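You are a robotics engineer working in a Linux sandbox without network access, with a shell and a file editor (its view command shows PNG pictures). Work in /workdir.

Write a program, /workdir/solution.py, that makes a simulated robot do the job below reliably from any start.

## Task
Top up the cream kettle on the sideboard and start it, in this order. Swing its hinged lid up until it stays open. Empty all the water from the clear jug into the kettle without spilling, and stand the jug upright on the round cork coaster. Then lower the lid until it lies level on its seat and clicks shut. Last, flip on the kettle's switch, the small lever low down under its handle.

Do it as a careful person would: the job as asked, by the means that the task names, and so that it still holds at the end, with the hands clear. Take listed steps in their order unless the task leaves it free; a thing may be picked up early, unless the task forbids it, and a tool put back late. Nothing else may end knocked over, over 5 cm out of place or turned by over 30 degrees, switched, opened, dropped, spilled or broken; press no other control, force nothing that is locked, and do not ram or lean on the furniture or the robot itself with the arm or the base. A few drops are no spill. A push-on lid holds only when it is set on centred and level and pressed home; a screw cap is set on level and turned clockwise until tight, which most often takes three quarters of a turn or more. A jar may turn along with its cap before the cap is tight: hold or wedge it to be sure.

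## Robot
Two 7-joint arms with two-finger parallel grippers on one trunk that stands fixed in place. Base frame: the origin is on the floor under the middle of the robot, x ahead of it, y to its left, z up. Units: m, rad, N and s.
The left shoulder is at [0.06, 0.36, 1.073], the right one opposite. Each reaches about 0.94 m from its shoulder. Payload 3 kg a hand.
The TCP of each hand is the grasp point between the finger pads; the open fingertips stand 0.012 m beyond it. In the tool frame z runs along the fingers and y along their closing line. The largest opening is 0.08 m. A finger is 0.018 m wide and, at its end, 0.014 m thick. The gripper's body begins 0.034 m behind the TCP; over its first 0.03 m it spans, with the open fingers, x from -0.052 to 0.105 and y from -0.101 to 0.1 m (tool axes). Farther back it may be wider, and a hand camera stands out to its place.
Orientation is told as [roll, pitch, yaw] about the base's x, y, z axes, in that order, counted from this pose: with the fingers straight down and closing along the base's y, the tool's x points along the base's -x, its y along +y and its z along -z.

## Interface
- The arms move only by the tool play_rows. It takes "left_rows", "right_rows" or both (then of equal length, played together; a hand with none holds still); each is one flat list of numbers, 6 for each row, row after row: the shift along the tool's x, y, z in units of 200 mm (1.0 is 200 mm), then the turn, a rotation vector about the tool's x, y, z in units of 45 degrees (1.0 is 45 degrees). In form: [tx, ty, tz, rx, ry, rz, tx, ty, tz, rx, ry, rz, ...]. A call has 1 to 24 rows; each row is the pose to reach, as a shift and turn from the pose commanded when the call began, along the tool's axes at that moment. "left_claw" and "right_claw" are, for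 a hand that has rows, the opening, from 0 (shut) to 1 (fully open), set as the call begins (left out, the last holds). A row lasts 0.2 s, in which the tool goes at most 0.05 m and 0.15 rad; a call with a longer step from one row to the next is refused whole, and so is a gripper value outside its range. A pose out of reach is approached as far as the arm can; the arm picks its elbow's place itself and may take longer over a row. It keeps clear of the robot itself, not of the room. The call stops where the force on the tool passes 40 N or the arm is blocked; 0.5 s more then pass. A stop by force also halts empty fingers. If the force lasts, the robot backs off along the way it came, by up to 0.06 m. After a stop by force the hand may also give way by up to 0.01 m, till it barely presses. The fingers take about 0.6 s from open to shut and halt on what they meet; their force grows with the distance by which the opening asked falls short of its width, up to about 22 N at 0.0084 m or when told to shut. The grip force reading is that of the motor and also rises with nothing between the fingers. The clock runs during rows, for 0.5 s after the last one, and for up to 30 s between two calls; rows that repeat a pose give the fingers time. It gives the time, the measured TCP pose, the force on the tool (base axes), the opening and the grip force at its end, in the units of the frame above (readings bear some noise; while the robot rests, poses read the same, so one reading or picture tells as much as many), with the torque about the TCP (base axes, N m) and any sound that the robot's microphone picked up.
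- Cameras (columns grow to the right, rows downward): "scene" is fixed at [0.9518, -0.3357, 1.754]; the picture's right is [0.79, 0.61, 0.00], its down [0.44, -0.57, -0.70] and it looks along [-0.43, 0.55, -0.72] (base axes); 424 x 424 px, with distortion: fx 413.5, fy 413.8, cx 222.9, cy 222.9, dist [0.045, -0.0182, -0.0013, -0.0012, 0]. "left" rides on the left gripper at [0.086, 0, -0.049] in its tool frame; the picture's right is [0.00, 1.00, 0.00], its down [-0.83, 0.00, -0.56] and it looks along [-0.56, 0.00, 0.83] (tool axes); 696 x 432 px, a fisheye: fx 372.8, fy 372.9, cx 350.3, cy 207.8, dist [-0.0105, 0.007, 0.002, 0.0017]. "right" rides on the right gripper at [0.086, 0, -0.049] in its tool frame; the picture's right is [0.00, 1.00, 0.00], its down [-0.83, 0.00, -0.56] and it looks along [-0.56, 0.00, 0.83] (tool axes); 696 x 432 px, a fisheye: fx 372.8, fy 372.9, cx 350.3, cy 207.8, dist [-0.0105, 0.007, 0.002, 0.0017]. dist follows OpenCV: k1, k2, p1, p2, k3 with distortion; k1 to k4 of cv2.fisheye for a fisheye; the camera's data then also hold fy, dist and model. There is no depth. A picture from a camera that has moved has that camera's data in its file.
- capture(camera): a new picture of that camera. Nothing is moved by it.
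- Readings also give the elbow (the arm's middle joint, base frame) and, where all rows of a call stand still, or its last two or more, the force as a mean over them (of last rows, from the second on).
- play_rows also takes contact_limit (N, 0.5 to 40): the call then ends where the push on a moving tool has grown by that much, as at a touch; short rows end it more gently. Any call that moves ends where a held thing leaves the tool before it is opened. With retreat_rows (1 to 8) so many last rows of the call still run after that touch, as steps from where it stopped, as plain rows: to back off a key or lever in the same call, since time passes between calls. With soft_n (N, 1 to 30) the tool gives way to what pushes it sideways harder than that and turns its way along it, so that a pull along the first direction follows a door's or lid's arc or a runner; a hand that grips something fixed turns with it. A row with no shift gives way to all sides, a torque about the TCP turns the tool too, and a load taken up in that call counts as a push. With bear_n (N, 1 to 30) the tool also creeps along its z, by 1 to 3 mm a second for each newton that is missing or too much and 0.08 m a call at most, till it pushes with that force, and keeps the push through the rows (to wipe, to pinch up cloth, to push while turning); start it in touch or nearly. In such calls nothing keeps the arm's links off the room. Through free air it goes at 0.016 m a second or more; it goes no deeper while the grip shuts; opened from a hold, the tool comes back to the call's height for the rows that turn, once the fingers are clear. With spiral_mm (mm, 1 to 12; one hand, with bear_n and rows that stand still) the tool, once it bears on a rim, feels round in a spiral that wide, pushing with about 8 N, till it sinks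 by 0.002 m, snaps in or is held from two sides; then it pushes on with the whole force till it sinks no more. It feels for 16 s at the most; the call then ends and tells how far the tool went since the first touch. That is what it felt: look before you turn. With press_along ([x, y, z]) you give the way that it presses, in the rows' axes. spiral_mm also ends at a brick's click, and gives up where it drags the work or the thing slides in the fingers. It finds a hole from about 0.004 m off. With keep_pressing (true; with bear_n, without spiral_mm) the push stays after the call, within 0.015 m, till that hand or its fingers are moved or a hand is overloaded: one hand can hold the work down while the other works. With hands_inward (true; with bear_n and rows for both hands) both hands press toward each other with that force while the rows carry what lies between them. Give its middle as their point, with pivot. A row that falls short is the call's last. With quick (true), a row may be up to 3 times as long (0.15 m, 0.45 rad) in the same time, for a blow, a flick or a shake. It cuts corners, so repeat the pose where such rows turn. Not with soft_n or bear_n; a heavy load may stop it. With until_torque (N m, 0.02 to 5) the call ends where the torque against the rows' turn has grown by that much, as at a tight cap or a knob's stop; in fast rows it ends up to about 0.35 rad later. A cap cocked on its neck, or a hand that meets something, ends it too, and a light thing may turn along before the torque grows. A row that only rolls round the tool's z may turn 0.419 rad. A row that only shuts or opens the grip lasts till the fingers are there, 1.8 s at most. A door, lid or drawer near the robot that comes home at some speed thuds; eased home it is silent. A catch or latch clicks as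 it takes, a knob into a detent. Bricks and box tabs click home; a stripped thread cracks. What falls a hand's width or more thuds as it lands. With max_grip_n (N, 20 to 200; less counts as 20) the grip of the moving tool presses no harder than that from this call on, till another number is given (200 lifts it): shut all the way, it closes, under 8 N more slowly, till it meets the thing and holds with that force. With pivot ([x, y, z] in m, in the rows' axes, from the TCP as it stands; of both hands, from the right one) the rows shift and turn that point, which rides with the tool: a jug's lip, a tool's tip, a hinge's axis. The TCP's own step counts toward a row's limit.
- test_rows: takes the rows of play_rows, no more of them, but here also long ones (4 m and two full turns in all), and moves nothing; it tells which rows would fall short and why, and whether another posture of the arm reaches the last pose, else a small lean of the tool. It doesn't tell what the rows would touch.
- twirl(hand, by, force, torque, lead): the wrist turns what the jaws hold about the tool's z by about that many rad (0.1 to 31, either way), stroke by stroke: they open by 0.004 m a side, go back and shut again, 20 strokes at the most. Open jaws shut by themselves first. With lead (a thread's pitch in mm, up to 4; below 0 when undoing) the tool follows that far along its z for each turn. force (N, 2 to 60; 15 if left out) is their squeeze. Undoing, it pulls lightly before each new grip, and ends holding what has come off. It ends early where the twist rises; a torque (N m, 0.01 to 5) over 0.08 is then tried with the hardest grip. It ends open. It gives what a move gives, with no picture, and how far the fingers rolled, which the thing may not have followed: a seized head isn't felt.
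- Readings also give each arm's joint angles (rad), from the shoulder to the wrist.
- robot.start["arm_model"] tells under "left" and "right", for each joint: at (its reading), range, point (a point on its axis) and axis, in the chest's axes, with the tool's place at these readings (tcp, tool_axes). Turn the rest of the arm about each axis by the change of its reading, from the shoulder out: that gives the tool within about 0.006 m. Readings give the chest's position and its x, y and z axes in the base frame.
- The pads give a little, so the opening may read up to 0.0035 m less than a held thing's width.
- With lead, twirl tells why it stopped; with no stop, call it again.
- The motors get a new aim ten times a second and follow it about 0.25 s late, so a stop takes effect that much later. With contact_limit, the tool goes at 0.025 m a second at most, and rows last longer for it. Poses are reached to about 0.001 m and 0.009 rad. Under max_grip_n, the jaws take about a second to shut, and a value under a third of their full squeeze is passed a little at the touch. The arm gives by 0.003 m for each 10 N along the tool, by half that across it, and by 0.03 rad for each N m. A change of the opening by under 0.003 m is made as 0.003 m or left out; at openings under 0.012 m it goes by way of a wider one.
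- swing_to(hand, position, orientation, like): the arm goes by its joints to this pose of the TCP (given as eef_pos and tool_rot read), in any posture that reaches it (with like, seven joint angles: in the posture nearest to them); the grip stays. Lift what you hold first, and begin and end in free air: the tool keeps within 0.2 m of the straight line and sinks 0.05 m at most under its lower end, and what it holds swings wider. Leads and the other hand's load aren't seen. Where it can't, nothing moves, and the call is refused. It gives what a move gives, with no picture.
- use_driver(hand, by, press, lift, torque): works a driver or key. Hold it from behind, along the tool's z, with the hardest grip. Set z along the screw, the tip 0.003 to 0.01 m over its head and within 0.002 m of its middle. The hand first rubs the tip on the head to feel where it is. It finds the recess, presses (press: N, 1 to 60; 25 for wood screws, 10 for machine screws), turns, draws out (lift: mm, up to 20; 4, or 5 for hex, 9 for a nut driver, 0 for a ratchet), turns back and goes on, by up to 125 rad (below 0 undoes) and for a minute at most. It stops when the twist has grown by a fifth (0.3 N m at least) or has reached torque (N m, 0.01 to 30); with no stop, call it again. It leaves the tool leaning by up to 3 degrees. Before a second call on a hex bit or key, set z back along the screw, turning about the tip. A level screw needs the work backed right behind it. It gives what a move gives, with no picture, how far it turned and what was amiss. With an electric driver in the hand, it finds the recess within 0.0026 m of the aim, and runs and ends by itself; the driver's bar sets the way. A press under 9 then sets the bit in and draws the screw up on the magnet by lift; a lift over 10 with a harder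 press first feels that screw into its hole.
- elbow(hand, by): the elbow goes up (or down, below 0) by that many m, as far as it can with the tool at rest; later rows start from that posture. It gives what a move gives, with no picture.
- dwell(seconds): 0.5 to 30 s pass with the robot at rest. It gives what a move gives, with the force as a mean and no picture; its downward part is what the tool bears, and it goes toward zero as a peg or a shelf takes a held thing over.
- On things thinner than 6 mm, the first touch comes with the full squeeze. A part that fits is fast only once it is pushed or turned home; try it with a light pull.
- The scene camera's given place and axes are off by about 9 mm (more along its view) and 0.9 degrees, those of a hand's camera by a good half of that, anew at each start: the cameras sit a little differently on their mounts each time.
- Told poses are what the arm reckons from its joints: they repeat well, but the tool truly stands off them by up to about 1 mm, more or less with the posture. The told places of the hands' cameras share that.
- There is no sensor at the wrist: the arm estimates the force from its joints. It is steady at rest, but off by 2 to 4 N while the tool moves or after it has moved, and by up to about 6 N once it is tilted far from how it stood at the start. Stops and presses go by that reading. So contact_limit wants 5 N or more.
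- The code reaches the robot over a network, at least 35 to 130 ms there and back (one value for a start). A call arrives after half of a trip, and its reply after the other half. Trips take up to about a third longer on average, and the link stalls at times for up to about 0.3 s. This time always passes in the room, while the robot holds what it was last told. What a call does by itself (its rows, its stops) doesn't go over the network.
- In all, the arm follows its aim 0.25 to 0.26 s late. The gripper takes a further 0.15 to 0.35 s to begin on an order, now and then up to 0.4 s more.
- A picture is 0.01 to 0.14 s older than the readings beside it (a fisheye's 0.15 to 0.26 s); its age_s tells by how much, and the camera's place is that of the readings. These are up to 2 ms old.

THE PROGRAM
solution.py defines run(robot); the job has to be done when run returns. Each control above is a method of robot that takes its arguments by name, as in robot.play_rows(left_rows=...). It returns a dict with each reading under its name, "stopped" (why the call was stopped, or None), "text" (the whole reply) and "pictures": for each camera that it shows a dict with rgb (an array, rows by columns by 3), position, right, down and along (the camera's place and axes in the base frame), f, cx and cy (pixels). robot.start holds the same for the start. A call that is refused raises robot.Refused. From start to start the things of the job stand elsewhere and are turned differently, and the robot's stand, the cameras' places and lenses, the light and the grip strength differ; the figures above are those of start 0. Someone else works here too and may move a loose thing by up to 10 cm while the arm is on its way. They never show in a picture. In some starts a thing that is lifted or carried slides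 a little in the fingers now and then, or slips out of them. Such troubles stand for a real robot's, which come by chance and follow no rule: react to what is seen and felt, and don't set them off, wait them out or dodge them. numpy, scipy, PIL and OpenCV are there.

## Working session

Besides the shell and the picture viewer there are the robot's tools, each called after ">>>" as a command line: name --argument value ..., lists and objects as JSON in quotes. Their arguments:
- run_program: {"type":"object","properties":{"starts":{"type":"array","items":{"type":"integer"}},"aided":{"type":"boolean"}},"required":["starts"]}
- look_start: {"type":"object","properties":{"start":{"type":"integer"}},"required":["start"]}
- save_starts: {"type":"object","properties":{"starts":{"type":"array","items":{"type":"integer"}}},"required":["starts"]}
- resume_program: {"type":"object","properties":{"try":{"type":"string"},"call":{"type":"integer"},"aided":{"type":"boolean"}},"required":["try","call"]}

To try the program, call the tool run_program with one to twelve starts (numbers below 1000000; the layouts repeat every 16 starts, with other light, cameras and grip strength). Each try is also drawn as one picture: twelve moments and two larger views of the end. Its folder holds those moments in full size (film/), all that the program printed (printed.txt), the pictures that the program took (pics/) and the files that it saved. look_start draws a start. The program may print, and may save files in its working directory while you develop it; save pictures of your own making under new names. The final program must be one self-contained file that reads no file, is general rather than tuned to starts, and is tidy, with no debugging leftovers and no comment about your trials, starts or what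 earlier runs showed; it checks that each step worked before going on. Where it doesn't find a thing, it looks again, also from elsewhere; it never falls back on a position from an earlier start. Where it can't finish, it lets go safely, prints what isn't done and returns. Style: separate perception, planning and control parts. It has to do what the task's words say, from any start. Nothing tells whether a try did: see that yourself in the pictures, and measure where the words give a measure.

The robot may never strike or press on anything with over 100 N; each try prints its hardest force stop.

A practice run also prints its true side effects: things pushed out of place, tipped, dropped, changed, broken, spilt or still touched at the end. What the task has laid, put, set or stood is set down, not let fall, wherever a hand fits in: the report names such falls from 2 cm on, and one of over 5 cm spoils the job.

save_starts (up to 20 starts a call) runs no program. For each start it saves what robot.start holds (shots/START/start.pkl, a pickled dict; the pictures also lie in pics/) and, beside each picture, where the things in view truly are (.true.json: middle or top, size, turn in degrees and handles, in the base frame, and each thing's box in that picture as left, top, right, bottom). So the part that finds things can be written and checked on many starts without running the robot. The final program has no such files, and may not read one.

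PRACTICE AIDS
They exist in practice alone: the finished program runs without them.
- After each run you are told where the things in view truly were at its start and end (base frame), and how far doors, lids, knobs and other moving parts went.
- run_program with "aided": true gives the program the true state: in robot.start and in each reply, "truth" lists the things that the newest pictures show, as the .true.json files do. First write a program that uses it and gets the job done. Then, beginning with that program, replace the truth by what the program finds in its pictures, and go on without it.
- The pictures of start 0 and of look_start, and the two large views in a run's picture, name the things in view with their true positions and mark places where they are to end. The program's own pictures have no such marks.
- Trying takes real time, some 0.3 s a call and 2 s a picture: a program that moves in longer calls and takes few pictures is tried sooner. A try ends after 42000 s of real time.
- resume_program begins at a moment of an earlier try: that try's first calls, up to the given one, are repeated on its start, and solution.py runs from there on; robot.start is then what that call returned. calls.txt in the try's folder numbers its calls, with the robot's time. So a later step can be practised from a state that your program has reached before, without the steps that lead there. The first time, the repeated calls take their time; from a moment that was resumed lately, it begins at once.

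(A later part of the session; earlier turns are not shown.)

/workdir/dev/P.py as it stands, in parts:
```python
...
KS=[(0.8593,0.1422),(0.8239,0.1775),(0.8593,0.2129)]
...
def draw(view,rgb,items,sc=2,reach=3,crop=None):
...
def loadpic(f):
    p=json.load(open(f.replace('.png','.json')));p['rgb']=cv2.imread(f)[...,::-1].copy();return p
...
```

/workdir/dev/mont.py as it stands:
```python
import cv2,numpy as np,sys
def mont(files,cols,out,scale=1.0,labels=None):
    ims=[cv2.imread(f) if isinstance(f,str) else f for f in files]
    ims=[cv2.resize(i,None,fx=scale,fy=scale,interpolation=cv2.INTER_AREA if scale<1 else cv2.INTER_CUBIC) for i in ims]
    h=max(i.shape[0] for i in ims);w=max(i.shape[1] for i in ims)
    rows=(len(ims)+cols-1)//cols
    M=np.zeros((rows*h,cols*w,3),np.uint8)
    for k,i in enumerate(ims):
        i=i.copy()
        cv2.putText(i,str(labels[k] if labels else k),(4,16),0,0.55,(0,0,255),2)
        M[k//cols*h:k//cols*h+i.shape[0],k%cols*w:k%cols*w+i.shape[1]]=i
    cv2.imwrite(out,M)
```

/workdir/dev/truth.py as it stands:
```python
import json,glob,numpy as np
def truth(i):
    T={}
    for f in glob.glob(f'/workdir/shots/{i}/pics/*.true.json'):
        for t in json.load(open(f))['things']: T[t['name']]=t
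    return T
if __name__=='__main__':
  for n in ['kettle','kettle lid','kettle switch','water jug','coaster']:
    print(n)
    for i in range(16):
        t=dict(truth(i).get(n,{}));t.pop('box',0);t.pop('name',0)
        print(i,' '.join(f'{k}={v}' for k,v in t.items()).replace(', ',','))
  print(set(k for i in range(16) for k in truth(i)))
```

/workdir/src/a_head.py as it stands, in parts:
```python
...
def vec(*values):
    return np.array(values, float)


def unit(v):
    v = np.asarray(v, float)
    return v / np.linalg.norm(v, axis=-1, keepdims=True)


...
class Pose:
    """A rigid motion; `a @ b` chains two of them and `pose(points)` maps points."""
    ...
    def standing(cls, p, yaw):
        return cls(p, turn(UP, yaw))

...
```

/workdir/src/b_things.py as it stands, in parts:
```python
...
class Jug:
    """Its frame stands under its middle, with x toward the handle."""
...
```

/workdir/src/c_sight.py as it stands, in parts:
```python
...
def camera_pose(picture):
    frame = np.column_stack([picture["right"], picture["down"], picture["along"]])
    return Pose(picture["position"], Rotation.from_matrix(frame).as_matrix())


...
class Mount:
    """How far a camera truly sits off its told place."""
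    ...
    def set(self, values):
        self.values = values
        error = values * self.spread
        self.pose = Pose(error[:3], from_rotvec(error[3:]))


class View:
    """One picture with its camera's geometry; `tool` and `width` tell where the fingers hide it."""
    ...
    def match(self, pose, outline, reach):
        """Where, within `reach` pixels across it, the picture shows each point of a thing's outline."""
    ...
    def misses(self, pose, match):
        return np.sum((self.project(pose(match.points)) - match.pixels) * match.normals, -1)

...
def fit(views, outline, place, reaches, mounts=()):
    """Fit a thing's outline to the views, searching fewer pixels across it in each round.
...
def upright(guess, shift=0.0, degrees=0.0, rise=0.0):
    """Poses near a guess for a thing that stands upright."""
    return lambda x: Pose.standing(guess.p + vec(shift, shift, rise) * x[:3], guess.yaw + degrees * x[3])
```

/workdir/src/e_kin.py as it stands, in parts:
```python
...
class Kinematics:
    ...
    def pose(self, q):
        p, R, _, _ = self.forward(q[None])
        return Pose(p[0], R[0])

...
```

>>> run_program --starts '[0]' --aided true

```text
start 0: the program ran to its end; ended at 173 s after 97 calls; force stops 0; side effects: none; picture: runs/027_start0/film.png
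truly, at the start (base frame, m): kettle lid middle [0.862, 0.14, 1.035], turned to -0.0 degrees (shut 0.0, open 82.0); water jug middle [0.751, 0.406, 0.925], turned -123.0 degrees; kettle middle [0.881, 0.12, 0.934], turned -45.0 degrees; coaster middle [0.603, 0.469, 0.823], turned 126.0 degrees; kettle switch middle [0.83, 0.035, 0.858], turned to 0.0 degrees (shut 0.0, open 14.0)
truly, at the end (base frame, m): kettle lid middle [0.862, 0.14, 1.035], turned to -0.0 degrees (shut 0.0, open 82.0); water jug middle [0.751, 0.406, 0.925], turned -123.0 degrees; kettle middle [0.881, 0.12, 0.934], turned -45.0 degrees; coaster middle [0.603, 0.469, 0.823], turned 126.0 degrees; kettle switch middle [0.83, 0.035, 0.858], turned to 0.0 degrees (shut 0.0, open 14.0); kettle base middle [0.859, 0.142, 0.831], turned -45.0 degrees
truly, parts that move: kettle lid turns from 0 (shut) to 82 (open) degrees: -0 at the start, -0 to -0 on the way, -0 at the end; kettle switch turns from 0 (shut) to 14 (open) degrees: 0 at the start, 0 to 0 on the way, 0 at the end
24 calib 0.8571,0.1414,0.8200 134.3 0.99,0.90,0.99 0.6,-0.8,-0.9,-0.5,-0.8,-0.1
24 calib 0.8565,0.1420,0.8212 134.6 0.99,0.91,0.99 0.5,-0.9,-1.2,-0.5,-0.8,-0.3
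25 calib 0.8565,0.1420,0.8212 134.6 0.96 -0.5,-0.9,-1.2,0.1,0.8,0.3
28 jug 267,-132,-0/102 1.00,0.45,0.41 true 267,-135,-1/102
28 coaster 412,-47,5/-135 1.00,0.40,0.38
31 lid 0.2 1.0 -0.0
37 >> carry_strokes -0.3,0.1,0.4,1.7,-0.3,1.3,1.7
39 jug None 0.61,0.23,0.19 true 267,-135,-1/102
Hitch: the jug isn't where it was
47 jug 267,-132,0/102 1.00,0.55,0.50 true 267,-135,-1/102
47 coaster 412,-48,5/-135 1.00,0.54,0.42
50 lid -0.0 1.0 -0.0
56 >> carry_strokes -0.2,0.1,0.2,1.7,-0.3,1.3,1.6
58 jug None 0.59,0.23 true 267,-135,-1/102
Hitch: the jug isn't where it was
66 jug 267,-132,0/102 1.00,0.67,0.51 true 267,-135,-1/102
66 coaster 412,-48,5/-135 1.00,0.48,0.44
68 lid -0.0 1.0 -0.0
74 >> carry_strokes -0.0,0.1,0.1,1.7,-0.3,1.3,1.6
76 jug None 0.60,0.23 true 267,-135,-1/102
Hitch: the jug isn't where it was
84 jug 267,-132,0/102 1.00,0.57,0.50 true 267,-135,-1/102
84 coaster 412,-48,5/-135 1.00,0.48,0.46
86 lid -0.0 1.0 -0.0
92 >> carry_strokes -0.0,0.1,0.1,1.7,-0.3,1.3,1.6
95 jug None 0.61,0.25,0.22 true 267,-135,-1/102
Hitch: the jug isn't where it was
102 jug 267,-132,0/102 1.00,0.53,0.42 true 267,-135,-1/102
102 coaster 412,-48,5/-135 1.00,0.58,0.44
105 lid -0.0 1.0 -0.0
111 >> carry_strokes -0.0,0.1,0.1,1.7,-0.3,1.3,1.6
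113 jug None 0.58,0.22,0.20 true 267,-135,-1/102
Hitch: the jug isn't where it was
121 jug 267,-132,-0/102 1.00,0.54,0.39 true 267,-135,-1/102
121 coaster 412,-47,5/-135 1.00,0.52,0.40
123 lid -0.0 1.0 -0.0
129 >> carry_strokes -0.0,0.1,0.1,1.7,-0.3,1.3,1.6
132 jug None 0.61,0.26,0.21 true 267,-135,-1/102
Hitch: the jug isn't where it was
140 jug 267,-132,0/102 1.00,0.70,0.53 true 267,-135,-1/102
140 coaster 412,-47,5/-135 1.00,0.42,0.40
142 lid -0.0 1.0 -0.0
148 >> carry_strokes -0.0,0.1,0.1,1.7,-0.3,1.3,1.6
150 jug None 0.62,0.25,0.21 true 267,-135,-1/102
Hitch: the jug isn't where it was
158 jug 267,-132,1/102 1.00,0.54,0.53 true 267,-135,-1/102
158 coaster 412,-48,5/-135 1.00,0.54,0.44
160 lid -0.0 1.0 -0.0
166 >> carry_strokes -0.0,0.1,0.1,1.7,-0.3,1.3,1.6
169 jug None 0.61,0.23,0.21 true 267,-135,-1/102
Hitch: the jug isn't where it was
Not done: open the lid, empty the jug into the kettle, stand the jug on the coaster, shut the lid, switch the kettle on.
173 cpu 21
```

```bash
cd /workdir/dev && ls ../runs/027_start0/pics | grep png | tr '\n' ' ' && cat >> P.py <<'EOF'
CAM=Pose((0.086,0,-0.049),np.column_stack([[0,1,0],unit([-0.826,0,-0.563]),unit([-0.563,0,0.826])]))
def rview(run,name,mount=None,w=0.04):
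    p=loadpic(glob.glob(f'/workdir/runs/{run}*/pics/{name}.png')[0]);m=Mount(.004,.007)
    if mount is not None: m.set(vec(*mount))
    return View(p,m,camera_pose(p)@CAM.inv,w),p['rgb']
K0,K2,K8=[Pose.standing((*k,.82),135) for k in KS]
EOF
cat > t15.py <<'EOF'
from P import *
f=sorted(glob.glob('../runs/027_start0/pics/*_left.png'))[5].split('/')[-1][:-4]
v,rgb=rview('027',f,(0.5,-0.9,-1.2,-0.5,-0.8,-0.3));J=Pose.standing((0.8565,0.1420,0.82),134.6)@Pose.standing((.267,-.132,0),102)
F=fit([v],Jug.outline,upright(J,.005,10,.005),(6,4,3));print(F.support,F.pose.p-J.p)
m=v.match(F.pose,Jug.outline,5);print(m.strength.round(1),v.misses(F.pose,m).round(1))
mont([draw(v,rgb,[(F.pose,Jug.outline)])],1,'a.png')
EOF
python3 t15.py
```

```text
000_left.png 000_right.png 000_scene.png 001_scene.png 006_left.png 013_left.png 018_left.png 020_right.png 023_left.png 026_right.png 031_left.png 036_left.png 038_right.png 043_left.png 048_left.png 050_right.png 055_left.png 060_left.png 062_right.png 067_left.png 072_left.png 074_right.png 079_left.png 084_left.png 086_right.png 091_left.png 096_left.png 098_right.png 103_left.png 108_left.png 110_right.png 115_left.png [0.977] [-0.001  0.001  0.003]
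[ 8.2 10.8 13.7 17.  20.8 27.5 32.5 36.7 37.7 37.6 36.  37.3 34.4 35.8 36.5 35.6 31.3 21.9 17.5 24.2 30.2 31.5 32.  34.6 31.7 32.9 28.2 30.9 33.3 34.7 31.2 27.9 27.6 23.1 26.5 26.8 27.9 31.3 33.9
 31.7 33.6 33.1 32.5 35.3 36.3 34.5 34.7 29.7 28.4 22.4 18.4 13.6 10.6  9.1  8.1  7.1  6.5  5.9  6.   5.7  6.3  6.8  6.5  7.3  7.   6.3  5.4  4.6  3.7  2.4  2.2  1.4  0.6  0.4  2.1  2.2  3.2  4.3
  5.5  5.2  6.1  5.2  4.4  4.7  6.   5.6  6.7  8.3] [-0.2  0.   0.3  0.5  0.5  1.   1.   1.2  1.3  1.5  1.5  1.3  1.2  0.7  0.5  0.  -1.2 -1.  -2.   0.7 -0.5 -1.3 -0.5 -0.5  0.   0.   0.   0.   0.   0.   0.   0.   0.  -0.2 -0.2 -0.5 -1.   0.3  0.7
  0.7  0.5  0.8  1.   1.3  1.3  1.   0.7  0.5  0.5  0.2  0.   0.  -0.5 -0.2 -0.2 -0.7 -0.5 -0.8 -0.5 -0.5 -0.5 -0.3 -0.3  0.   0.   0.3  0.  -0.2 -0.5 -0.2 -0.5 -0.5 -0.5 -1.2 -0.8 -0.5 -1.  -1.
 -0.2 -0.3  0.  -0.5 -0.3 -0.5 -0.5 -0.7 -0.2 -0.5]
```

View /workdir/dev/a.png

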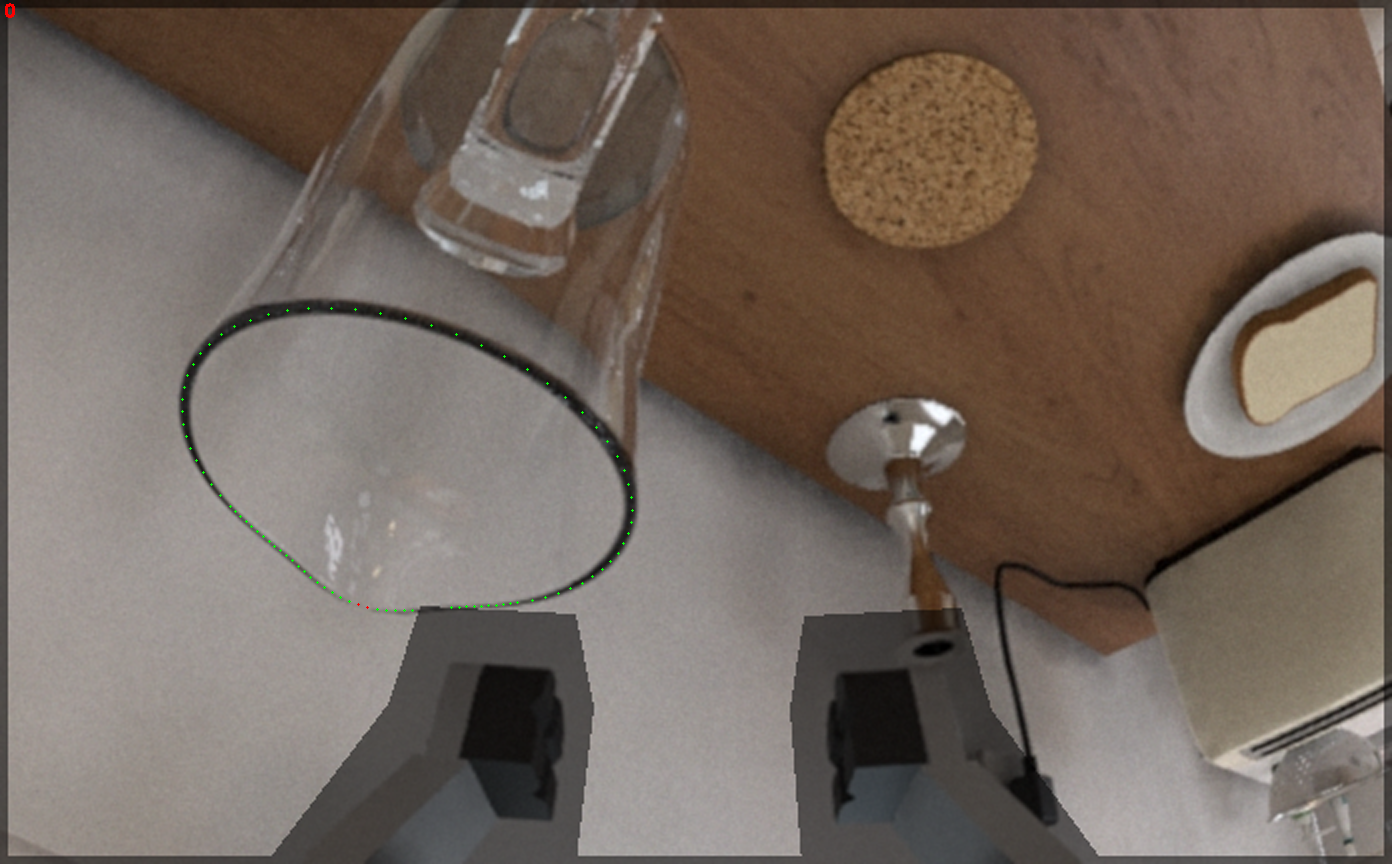

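```bash
cd /workdir && ls . dev src && wc -l src/* && cat src/a_head.py src/b_things.py src/c_sight.py
```

```text
.:
dev
pics
runs
shots
solution.py
src
start0

dev:
P.py
a.png
b.png
base.py
cal.py
e1.py
e2.py
e3.py
e4.py
e5.py
e6.py
e7.py
e8.py
e9.py
ed.py
glue.py
last.sh
lib.py
m_left.png
m_right.png
m_scene.png
mk.sh
mont.py
mounts.pkl
pics.py
rect.py
spy.py
t1.py
t10.py
t11.py
t12.py
t13.py
t14.py
t15.py
t2.py
t3.py
t4.py
t5.py
t6.py
t7.py
t8.py
t9.py
truth.py
x.sh

src:
a_head.py
b_things.py
c_sight.py
d_find.py
e_kin.py
f_strokes.py
g_control.py
  138 src/a_head.py
  165 src/b_things.py
  151 src/c_sight.py
  143 src/d_find.py
  189 src/e_kin.py
  166 src/f_strokes.py
  443 src/g_control.py
 1395 total
"""Top up the kettle from the glass jug, stand the jug on the coaster, shut the lid and switch on.

The file has four parts: geometry and the sizes of the things, perception, planning and control.
Lengths are in m and angles in rad, unless a name or a helper says degrees.
"""
from collections import namedtuple
from contextlib import contextmanager, suppress
from functools import partial
from itertools import dropwhile, product

import cv2
import numpy as np
from scipy.ndimage import gaussian_filter1d, map_coordinates
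from scipy.optimize import least_squares
from scipy.spatial.transform import Rotation

# ======================================================================================
# Geometry
# ======================================================================================

EX, EY, UP = np.eye(3)
TOOL_DOWN = np.diag([-1.0, 1.0, -1.0])


def vec(*values):
    return np.array(values, float)


def unit(v):
    v = np.asarray(v, float)
    return v / np.linalg.norm(v, axis=-1, keepdims=True)


def heading(degrees, dip=0.0):
    """Unit vector at this bearing, pointing `dip` degrees below the horizon."""
    a, d = np.radians(degrees), np.radians(dip)
    return vec(np.cos(a) * np.cos(d), np.sin(a) * np.cos(d), -np.sin(d))


def bearing(v):
    return np.degrees(np.arctan2(v[1], v[0]))


def wrap(degrees):
    return (degrees + 180.0) % 360.0 - 180.0


def from_rotvec(v):
    return Rotation.from_rotvec(v).as_matrix()


def to_rotvec(matrix):
    return Rotation.from_matrix(matrix).as_rotvec()


def turn(axis, degrees):
    return from_rotvec(np.asarray(axis) * np.radians(degrees))


def axes(z, x_hint):
    """Rotation with this z axis and its x axis as near to the hint as may be."""
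    z = unit(z)
    x = unit(x_hint - z * (z @ x_hint))
    return np.column_stack([x, np.cross(z, x), z])


def polar(radius, degrees, z):
    """Points given by their distance from the z axis, their bearing and their height."""
    a = np.radians(degrees)
    return np.stack(np.broadcast_arrays(radius * np.cos(a), radius * np.sin(a), z), -1)


def span(v):
    """Level length of a vector."""
    return np.linalg.norm(np.asarray(v)[..., :2], axis=-1)


def grid(centre, half, step):
    """Square of level points about a centre, as an array of rows (y) by columns (x) by 3."""
    ticks = np.arange(-half, half + step / 2, step)
    return centre + ticks[None, :, None] * EX + ticks[:, None, None] * EY


class Pose:
    """A rigid motion; `a @ b` chains two of them and `pose(points)` maps points."""

    def __init__(self, p=(0.0, 0.0, 0.0), R=np.eye(3)):
        self.p, self.R = np.array(p, float), np.array(R, float)

    @classmethod
    def standing(cls, p, yaw):
        return cls(p, turn(UP, yaw))

    def __matmul__(self, other):
        return Pose(self(other.p), self.R @ other.R)

    def __call__(self, points):
        return np.asarray(points, float) @ self.R.T + self.p

    @property
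    def inv(self):
        return Pose(-self.R.T @ self.p, self.R.T)

    @property
    def yaw(self):
        """Bearing of the x axis in degrees, whatever the turn about the y axis."""
        return wrap(bearing(self.R[:, 1]) - 90.0)

    @property
    def tilt(self):
        return np.degrees(np.arccos(np.clip(self.R[2, 2], -1.0, 1.0)))

    def shifted(self, by):
        return Pose(self.p + by, self.R)

    def backed(self, distance):
        return self.shifted(-distance * self.R[:, 2])

    def turned(self, R, about):
        return Pose(about + R @ (self.p - about), R @ self.R)

    def gap(self, other):
        """Distance and angle to another pose."""
        return np.linalg.norm(other.p - self.p), np.linalg.norm(to_rotvec(other.R @ self.R.T))


def chain(poses, step=0.03, swing=0.1):
    """Closely spaced poses along the straight ways between the given ones, less the first."""
    result = []
    for a, b in zip(poses, poses[1:]):
        distance, angle = a.gap(b)
        count = int(max(1, np.ceil(distance / step - 1e-6), np.ceil(angle / swing - 1e-6)))
        rotation = to_rotvec(b.R @ a.R.T)
        result += [Pose(a.p + (b.p - a.p) * k, from_rotvec(rotation * k) @ a.R)
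                   for k in np.arange(1, count + 1) / count]
    return result


# ======================================================================================
# The things: their sizes, and the outlines that they show to a camera
# ======================================================================================

TABLE = 0.82
EDGE, LINE, TINT = range(3)

# Points of an outline and its direction at each. An EDGE is darker, and a TINT browner, on the left
# of that direction as the camera sees it. A LINE is thin and dark.
Marks = namedtuple("Marks", "points tangents kinds")


def marks(points, tangents, kind=EDGE, shown=True):
    shown = np.broadcast_to(shown, len(points))
    tangents = unit(np.broadcast_to(tangents, points.shape))
    return Marks(points[shown], tangents[shown], np.full(shown.sum(), kind))


def joined(*parts):
    return Marks(*map(np.concatenate, zip(*parts)))


def moved(part, pose):
    return Marks(pose(part.points), part.tangents @ pose.R.T, part.kinds)


def rounded_edge(core, tangents, radius, eye):
    """Silhouette of a rounded edge whose core runs anticlockwise about a part, and its normals."""
    normals = unit(np.cross(core - eye, tangents))
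    return core + radius * normals, normals


class Kettle:
    """Its frame stands on the table under its middle, with x toward the spout."""

    FOOT, RIM = 0.0343, 0.212
    FOOT_RADIUS, RIM_RADIUS = 0.08, 0.0609
    GAUGE = (68.2, 87.4, 0.0518, 0.1616)
    DARK_BARS = np.array([(0.078, 180, 0.195), (0.09, 180, 0.195), (0.102, 180, 0.194), (0.114, 180, 0.19),
                          (0.126, 180, 0.17), (0.126, 180, 0.14), (0.105, 120, 0.04), (0.117, 120, 0.04),
                          (0.069, 84, 0.14), (0.073, 84, 0.11), (0.076, 84, 0.08)])
    LID_EDGE = (0.0548, 0.2141, 0.0039)
    LID_FRONT = 0.0415
    HINGE = vec(-0.0615, 0.0, 0.215)
    KNOB = vec(0.013, 0.0, 0.238)
    KNOB_TOP, KNOB_WIDTH = 0.243, 0.023
    AJAR, STAYS, OPEN = 2.8, 74.0, 82.0
    SWITCH = Pose.standing(polar(0.0725, 120.0, 0.0384), 120.0)
    PADDLE = (0.028, 0.0494, 0.0082, 0.0041)
    SWITCH_ON = 14.0
    POSTS, LID_POST = [(0.0, 0.087, 0.22), (0.0, 0.04, 0.245), (-0.11, 0.03, 0.21)], (-0.06, 0.06, 0.325)

    @classmethod
    def radius(cls, z):
        return np.interp(z, [cls.FOOT, cls.RIM], [cls.FOOT_RADIUS, cls.RIM_RADIUS])

    @classmethod
    def lid(cls, degrees):
        return Pose().turned(turn(EY, -degrees), cls.HINGE)

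    @classmethod
    def switch(cls, degrees):
        return cls.SWITCH @ Pose(R=turn(EY, degrees))

    @classmethod
    def faces(cls, points, eye, least=0.2):
        normals = unit(unit(points * vec(1, 1, 0)) + 0.1 * UP)
        return np.sum(normals * unit(eye - points), -1) > least

    @classmethod
    def body_outline(cls, eye):
        """The cream body's flanks, its border with the black foot, and the water gauge."""
        def on_wall(degrees, z):
            points = polar(cls.radius(z), degrees, z)
            return points, np.gradient(points, axis=0)

        left, right, low, high = cls.GAUGE
        across, upward = np.linspace(left + 3, right - 3, 5), np.linspace(low + 0.005, high - 0.005, 14)
        painted = [on_wall(np.arange(108.0, -228.0, -4.0), cls.FOOT), on_wall(across, low),
                   on_wall(right, upward), on_wall(across[::-1], high), on_wall(left, upward[::-1])]
        parts = [marks(points, tangents, EDGE, cls.faces(points, eye)) for points, tangents in painted]
        z = np.linspace(0.07, 0.175, 14)
        slope = (cls.radius(z + 1e-3) - cls.radius(z)) / 1e-3
        cosine = (cls.radius(z) + slope * (eye[2] - z)) / span(eye)
        if np.abs(cosine).max() < 0.6:
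            for side in (1, -1):
                points, tangents = on_wall(bearing(eye) + side * np.degrees(np.arccos(cosine)), z)
                parts.append(marks(points, -side * tangents, TINT))
        return joined(*parts)

    @classmethod
    def lid_outline(cls, eye, degrees):
        """The edges of the dark lid and its knob, where the room lies behind them."""
        lid = cls.lid(degrees)
        eye = lid.inv(eye)
        radius, z, rounding = cls.LID_EDGE
        around = np.r_[58:160:4, 202:303:4]
        core, tangents = polar(radius, around, z), polar(1.0, around + 90, 0.0)
        if degrees > 30:
            front = vec(cls.LID_FRONT - rounding, 0, z) + np.linspace(-0.028, 0.028, 14)[:, None] * EY
            core, tangents = np.vstack([core, front]), np.vstack([tangents, np.tile(EY, (14, 1))])
        tangents = tangents * np.sign(eye[2] - z)
        points, normals = rounded_edge(core, tangents, rounding, eye)
        shown = (normals[:, 2] < 0.85) & (normals[:, 2] > (-1.0 if degrees > 30 else 0.05))
        edge = marks(points, tangents, EDGE, shown)
        around = bearing(eye - cls.KNOB) + np.arange(95, 266, 12)
        tangents = polar(1.0, around + 90, 0.0)
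        points, _ = rounded_edge(cls.KNOB + polar(0.007, around, 0.0), tangents, 0.004, eye)
        return moved(joined(edge, marks(points, tangents, EDGE, 0.0 < unit(eye - cls.KNOB)[2] < 0.45)), lid)

    @classmethod
    def outline(cls, eye, degrees):
        switch = [cls.switch_outline(eye, 0.0)] if cls.SWITCH.p[:2] @ unit(eye[:2]) > -0.02 else []
        return joined(cls.body_outline(eye), cls.lid_outline(eye, degrees), *switch)

    @classmethod
    def switch_outline(cls, eye, degrees):
        lever = cls.switch(degrees)
        inner, outer, half, rounding = cls.PADDLE
        corners = np.array([[inner, -half, 0], [outer, -half, 0], [outer, half, 0], [inner, half, 0]])
        sides = [(a + np.linspace(0.15, 0.85, 6)[:, None] * (b - a), b - a) for a, b in zip(corners, corners[1:])]
        parts = [marks(rounded_edge(core, way, rounding, lever.inv(eye))[0], way) for core, way in sides]
        return moved(joined(*parts), lever)


class Jug:
    """Its frame stands under its middle, with x toward the handle."""

    HEIGHT, RADIUS = 0.2095, 0.0489
    SPOUT_REACH, SPOUT_DEGREES = 0.0128, 19.7
    LIP = vec(-0.062, 0.0, 0.21)
    POSTS = [(0.0, 0.06, 0.21), (0.085, 0.028, 0.19)]

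    @classmethod
    def rim(cls, degrees):
        spout = cls.SPOUT_REACH * np.exp(-(wrap(degrees - 180.0) / cls.SPOUT_DEGREES) ** 2)
        return polar(cls.RADIUS + spout, degrees, cls.HEIGHT)

    @classmethod
    def outline(cls, eye):
        around = np.r_[-130:131:5, 132.5:229:2.5]
        return marks(cls.rim(around), cls.rim(around + 1) - cls.rim(around - 1), LINE)


class Coaster:
    """Its frame lies in the middle of its top."""

    HEIGHT, RADIUS = 0.006, 0.0496

    @classmethod
    def outline(cls, eye):
        around = np.arange(0.0, 360.0, 7.5)
        return marks(polar(cls.RADIUS, around, 0.0), polar(1.0, around - 90, 0.0))


class Wall:
    """Its frame lies on the top's back edge, with y into the room."""

    SILL_HEIGHT, SILL_DEPTH = 0.35, 0.05

    @staticmethod
    def outline(eye):
        return marks(np.arange(-0.7, 0.7, 0.02)[:, None] * EX, EX, TINT)


# ======================================================================================
# Perception
# ======================================================================================

Match = namedtuple("Match", "points pixels normals strength")
Fit = namedtuple("Fit", "pose support")


def camera_pose(picture):
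    frame = np.column_stack([picture["right"], picture["down"], picture["along"]])
    return Pose(picture["position"], Rotation.from_matrix(frame).as_matrix())


def sample(image, pixels):
    return map_coordinates(image, [pixels[..., 1], pixels[..., 0]], order=1, mode="nearest")


class Mount:
    """How far a camera truly sits off its told place."""

    def __init__(self, shift, angle):
        self.spread = np.repeat([shift, angle], 3)
        self.set(np.zeros(6))

    def set(self, values):
        self.values = values
        error = values * self.spread
        self.pose = Pose(error[:3], from_rotvec(error[3:]))


class View:
    """One picture with its camera's geometry; `tool` and `width` tell where the fingers hide it."""

    def __init__(self, picture, mount, tool=None, width=0.0):
        self.told, self.mount = camera_pose(picture), mount
        self.focal = vec(picture["f"], picture.get("fy", picture["f"]))
        self.centre = vec(picture["cx"], picture["cy"])
        self.distortion = picture.get("dist", np.zeros(5))
        self.fisheye = picture.get("model") == "fisheye"
        rgb = cv2.GaussianBlur(np.asarray(picture["rgb"], np.float32), (0, 0), 0.7)
        self.grey = rgb.mean(2)
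        self.brown = np.log((rgb[..., 0] + 10) / (rgb[..., 1] + 10))
        self.free = np.zeros(self.grey.shape, np.float32)
        self.free[4:-4, 4:-4] = 1.0
        if tool is not None:
            self.mask_fingers(tool, width)

    def mask_fingers(self, tool, width):
        tip = [(-0.004, 0.016), (0.019, 0.016), (-0.004, -0.012), (0.019, -0.012)]
        shank = [(0.002, -0.012), (0.019, -0.002), (0.008, -0.036), (0.032, -0.036)]
        for side in (1, -1):
            for section in (tip, shank):
                corners = [(x, side * (width / 2 + y), z) for y, z in section for x in (-0.012, 0.012)]
                cv2.fillConvexPoly(self.free, cv2.convexHull(self.project(tool(corners)).astype(np.int32)), 0.0)

    @property
    def pose(self):
        return self.told @ self.mount.pose

    def project(self, points):
        x, y, z = np.moveaxis(self.pose.inv(points), -1, 0)
        if self.fisheye:
            r = np.hypot(x, y) + 1e-9
            angle = np.arctan2(r, z)
            scale = angle * np.polyval([*self.distortion[::-1], 1.0], np.minimum(angle, 1.3) ** 2) / r
            x, y = x * scale, y * scale
        else:
            k1, k2, p1, p2, k3 = self.distortion
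            x, y = x / np.maximum(z, 1e-3), y / np.maximum(z, 1e-3)
            r2 = np.minimum(x * x + y * y, 1.0)
            scale = np.polyval([k3, k2, k1, 1.0], r2) + 2 * np.clip(p1 * y + p2 * x, -0.1, 0.1)
            x, y = x * scale + p2 * r2, y * scale + p1 * r2
        return np.stack([x, y], -1) * self.focal + self.centre

    def shows(self, pixels):
        return sample(self.free, pixels) > 0.5

    def across(self, points, tangents):
        """Pixels of outline points, the unit steps to the right of the outline, and pixels per mm."""
        pixels = self.project(points)
        along = unit(self.project(points + 1e-4 * tangents) - pixels + 1e-12)
        scales = 1e-3 * self.focal[0] / np.linalg.norm(points - self.pose.p, axis=-1, keepdims=True)
        return pixels, along[..., ::-1] * vec(-1, 1), scales

    def response(self, pixels, normals, scales, kind):
        """How strongly the picture shows a mark of this kind; about 1 for a faint but clear one."""
        if kind == TINT:
            return (sample(self.brown, pixels - normals) - sample(self.brown, pixels + normals)) / 0.05
        step = normals * (np.maximum(2.5, 2.5 * scales) if kind == LINE else 1.0)
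        left, middle, right = (sample(self.grey, pixels + k * step) for k in (-1, 0, 1))
        if kind == LINE:
            return ((left + right) / 2 - 0.3 * np.abs(right - left) - middle) / (0.05 * (middle + 25))
        return (right - left) / (0.06 * ((left + right) / 2 + 25))

    def match(self, pose, outline, reach):
        """Where, within `reach` pixels across it, the picture shows each point of a thing's outline."""
        local = outline(pose.inv(self.pose.p))
        pixels, normals, scales = self.across(*moved(local, pose)[:2])
        shown = self.shows(pixels)
        pixels, normals, scales, kinds = pixels[shown], normals[shown], scales[shown], local.kinds[shown]
        offsets = np.arange(-reach, reach + 0.1, 0.25 if reach < 7 else 1.0)
        tried = pixels[:, None] + offsets[:, None] * normals[:, None]
        response = np.zeros(tried.shape[:2])
        for kind in set(kinds):
            which = kinds == kind
            step = normals[which, None]
            for aside in (-1.5, 0.0, 1.5):
                beside = tried[which] + aside * step[..., ::-1] * vec(1, -1)
                response[which] += self.response(beside, step, scales[which, None], kind) / 3
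        best = np.argmax(response * np.exp(-0.5 * (offsets / reach) ** 2), 1)
        rows = np.arange(len(best))
        return Match(local.points[shown], tried[rows, best], normals, response[rows, best])

    def misses(self, pose, match):
        return np.sum((self.project(pose(match.points)) - match.pixels) * match.normals, -1)

    def support(self, pose, outline, slack=1.5):
        """Share of a thing's outline that the picture shows in its place."""
        match = self.match(pose, outline, 2 * slack)
        return np.sum((match.strength > 1) & (np.abs(self.misses(pose, match)) < slack)) / max(len(match.points), 12)


def fit(views, outline, place, reaches, mounts=()):
    """Fit a thing's outline to the views, searching fewer pixels across it in each round.

    `place` makes its pose from six numbers that are expected to lie within about 1 of zero.
    The errors of the given camera mounts are fitted along with it.
    """
    def apply(x):
        for k, mount in enumerate(mounts, 1):
            mount.set(x[6 * k:6 * k + 6])
        return place(x[:6])

    def residuals(x, matches, scale):
        pose = apply(x)
        misses = np.concatenate([view.misses(pose, m)[m.strength > 1] for view, m in zip(views, matches)])
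        return np.r_[np.sign(misses) * np.sqrt(np.log1p((misses / scale) ** 2)), x]

    x = np.concatenate([np.zeros(6)] + [mount.values for mount in mounts])
    for reach in reaches:
        matches = [view.match(apply(x), outline, reach) for view in views]
        x = x + least_squares(lambda dx: residuals(x + dx, matches, reach / 4), np.zeros(len(x)), max_nfev=12).x
    pose = apply(x)
    return Fit(pose, np.array([view.support(pose, outline) for view in views]))


def upright(guess, shift=0.0, degrees=0.0, rise=0.0):
    """Poses near a guess for a thing that stands upright."""
    return lambda x: Pose.standing(guess.p + vec(shift, shift, rise) * x[:3], guess.yaw + degrees * x[3])
```

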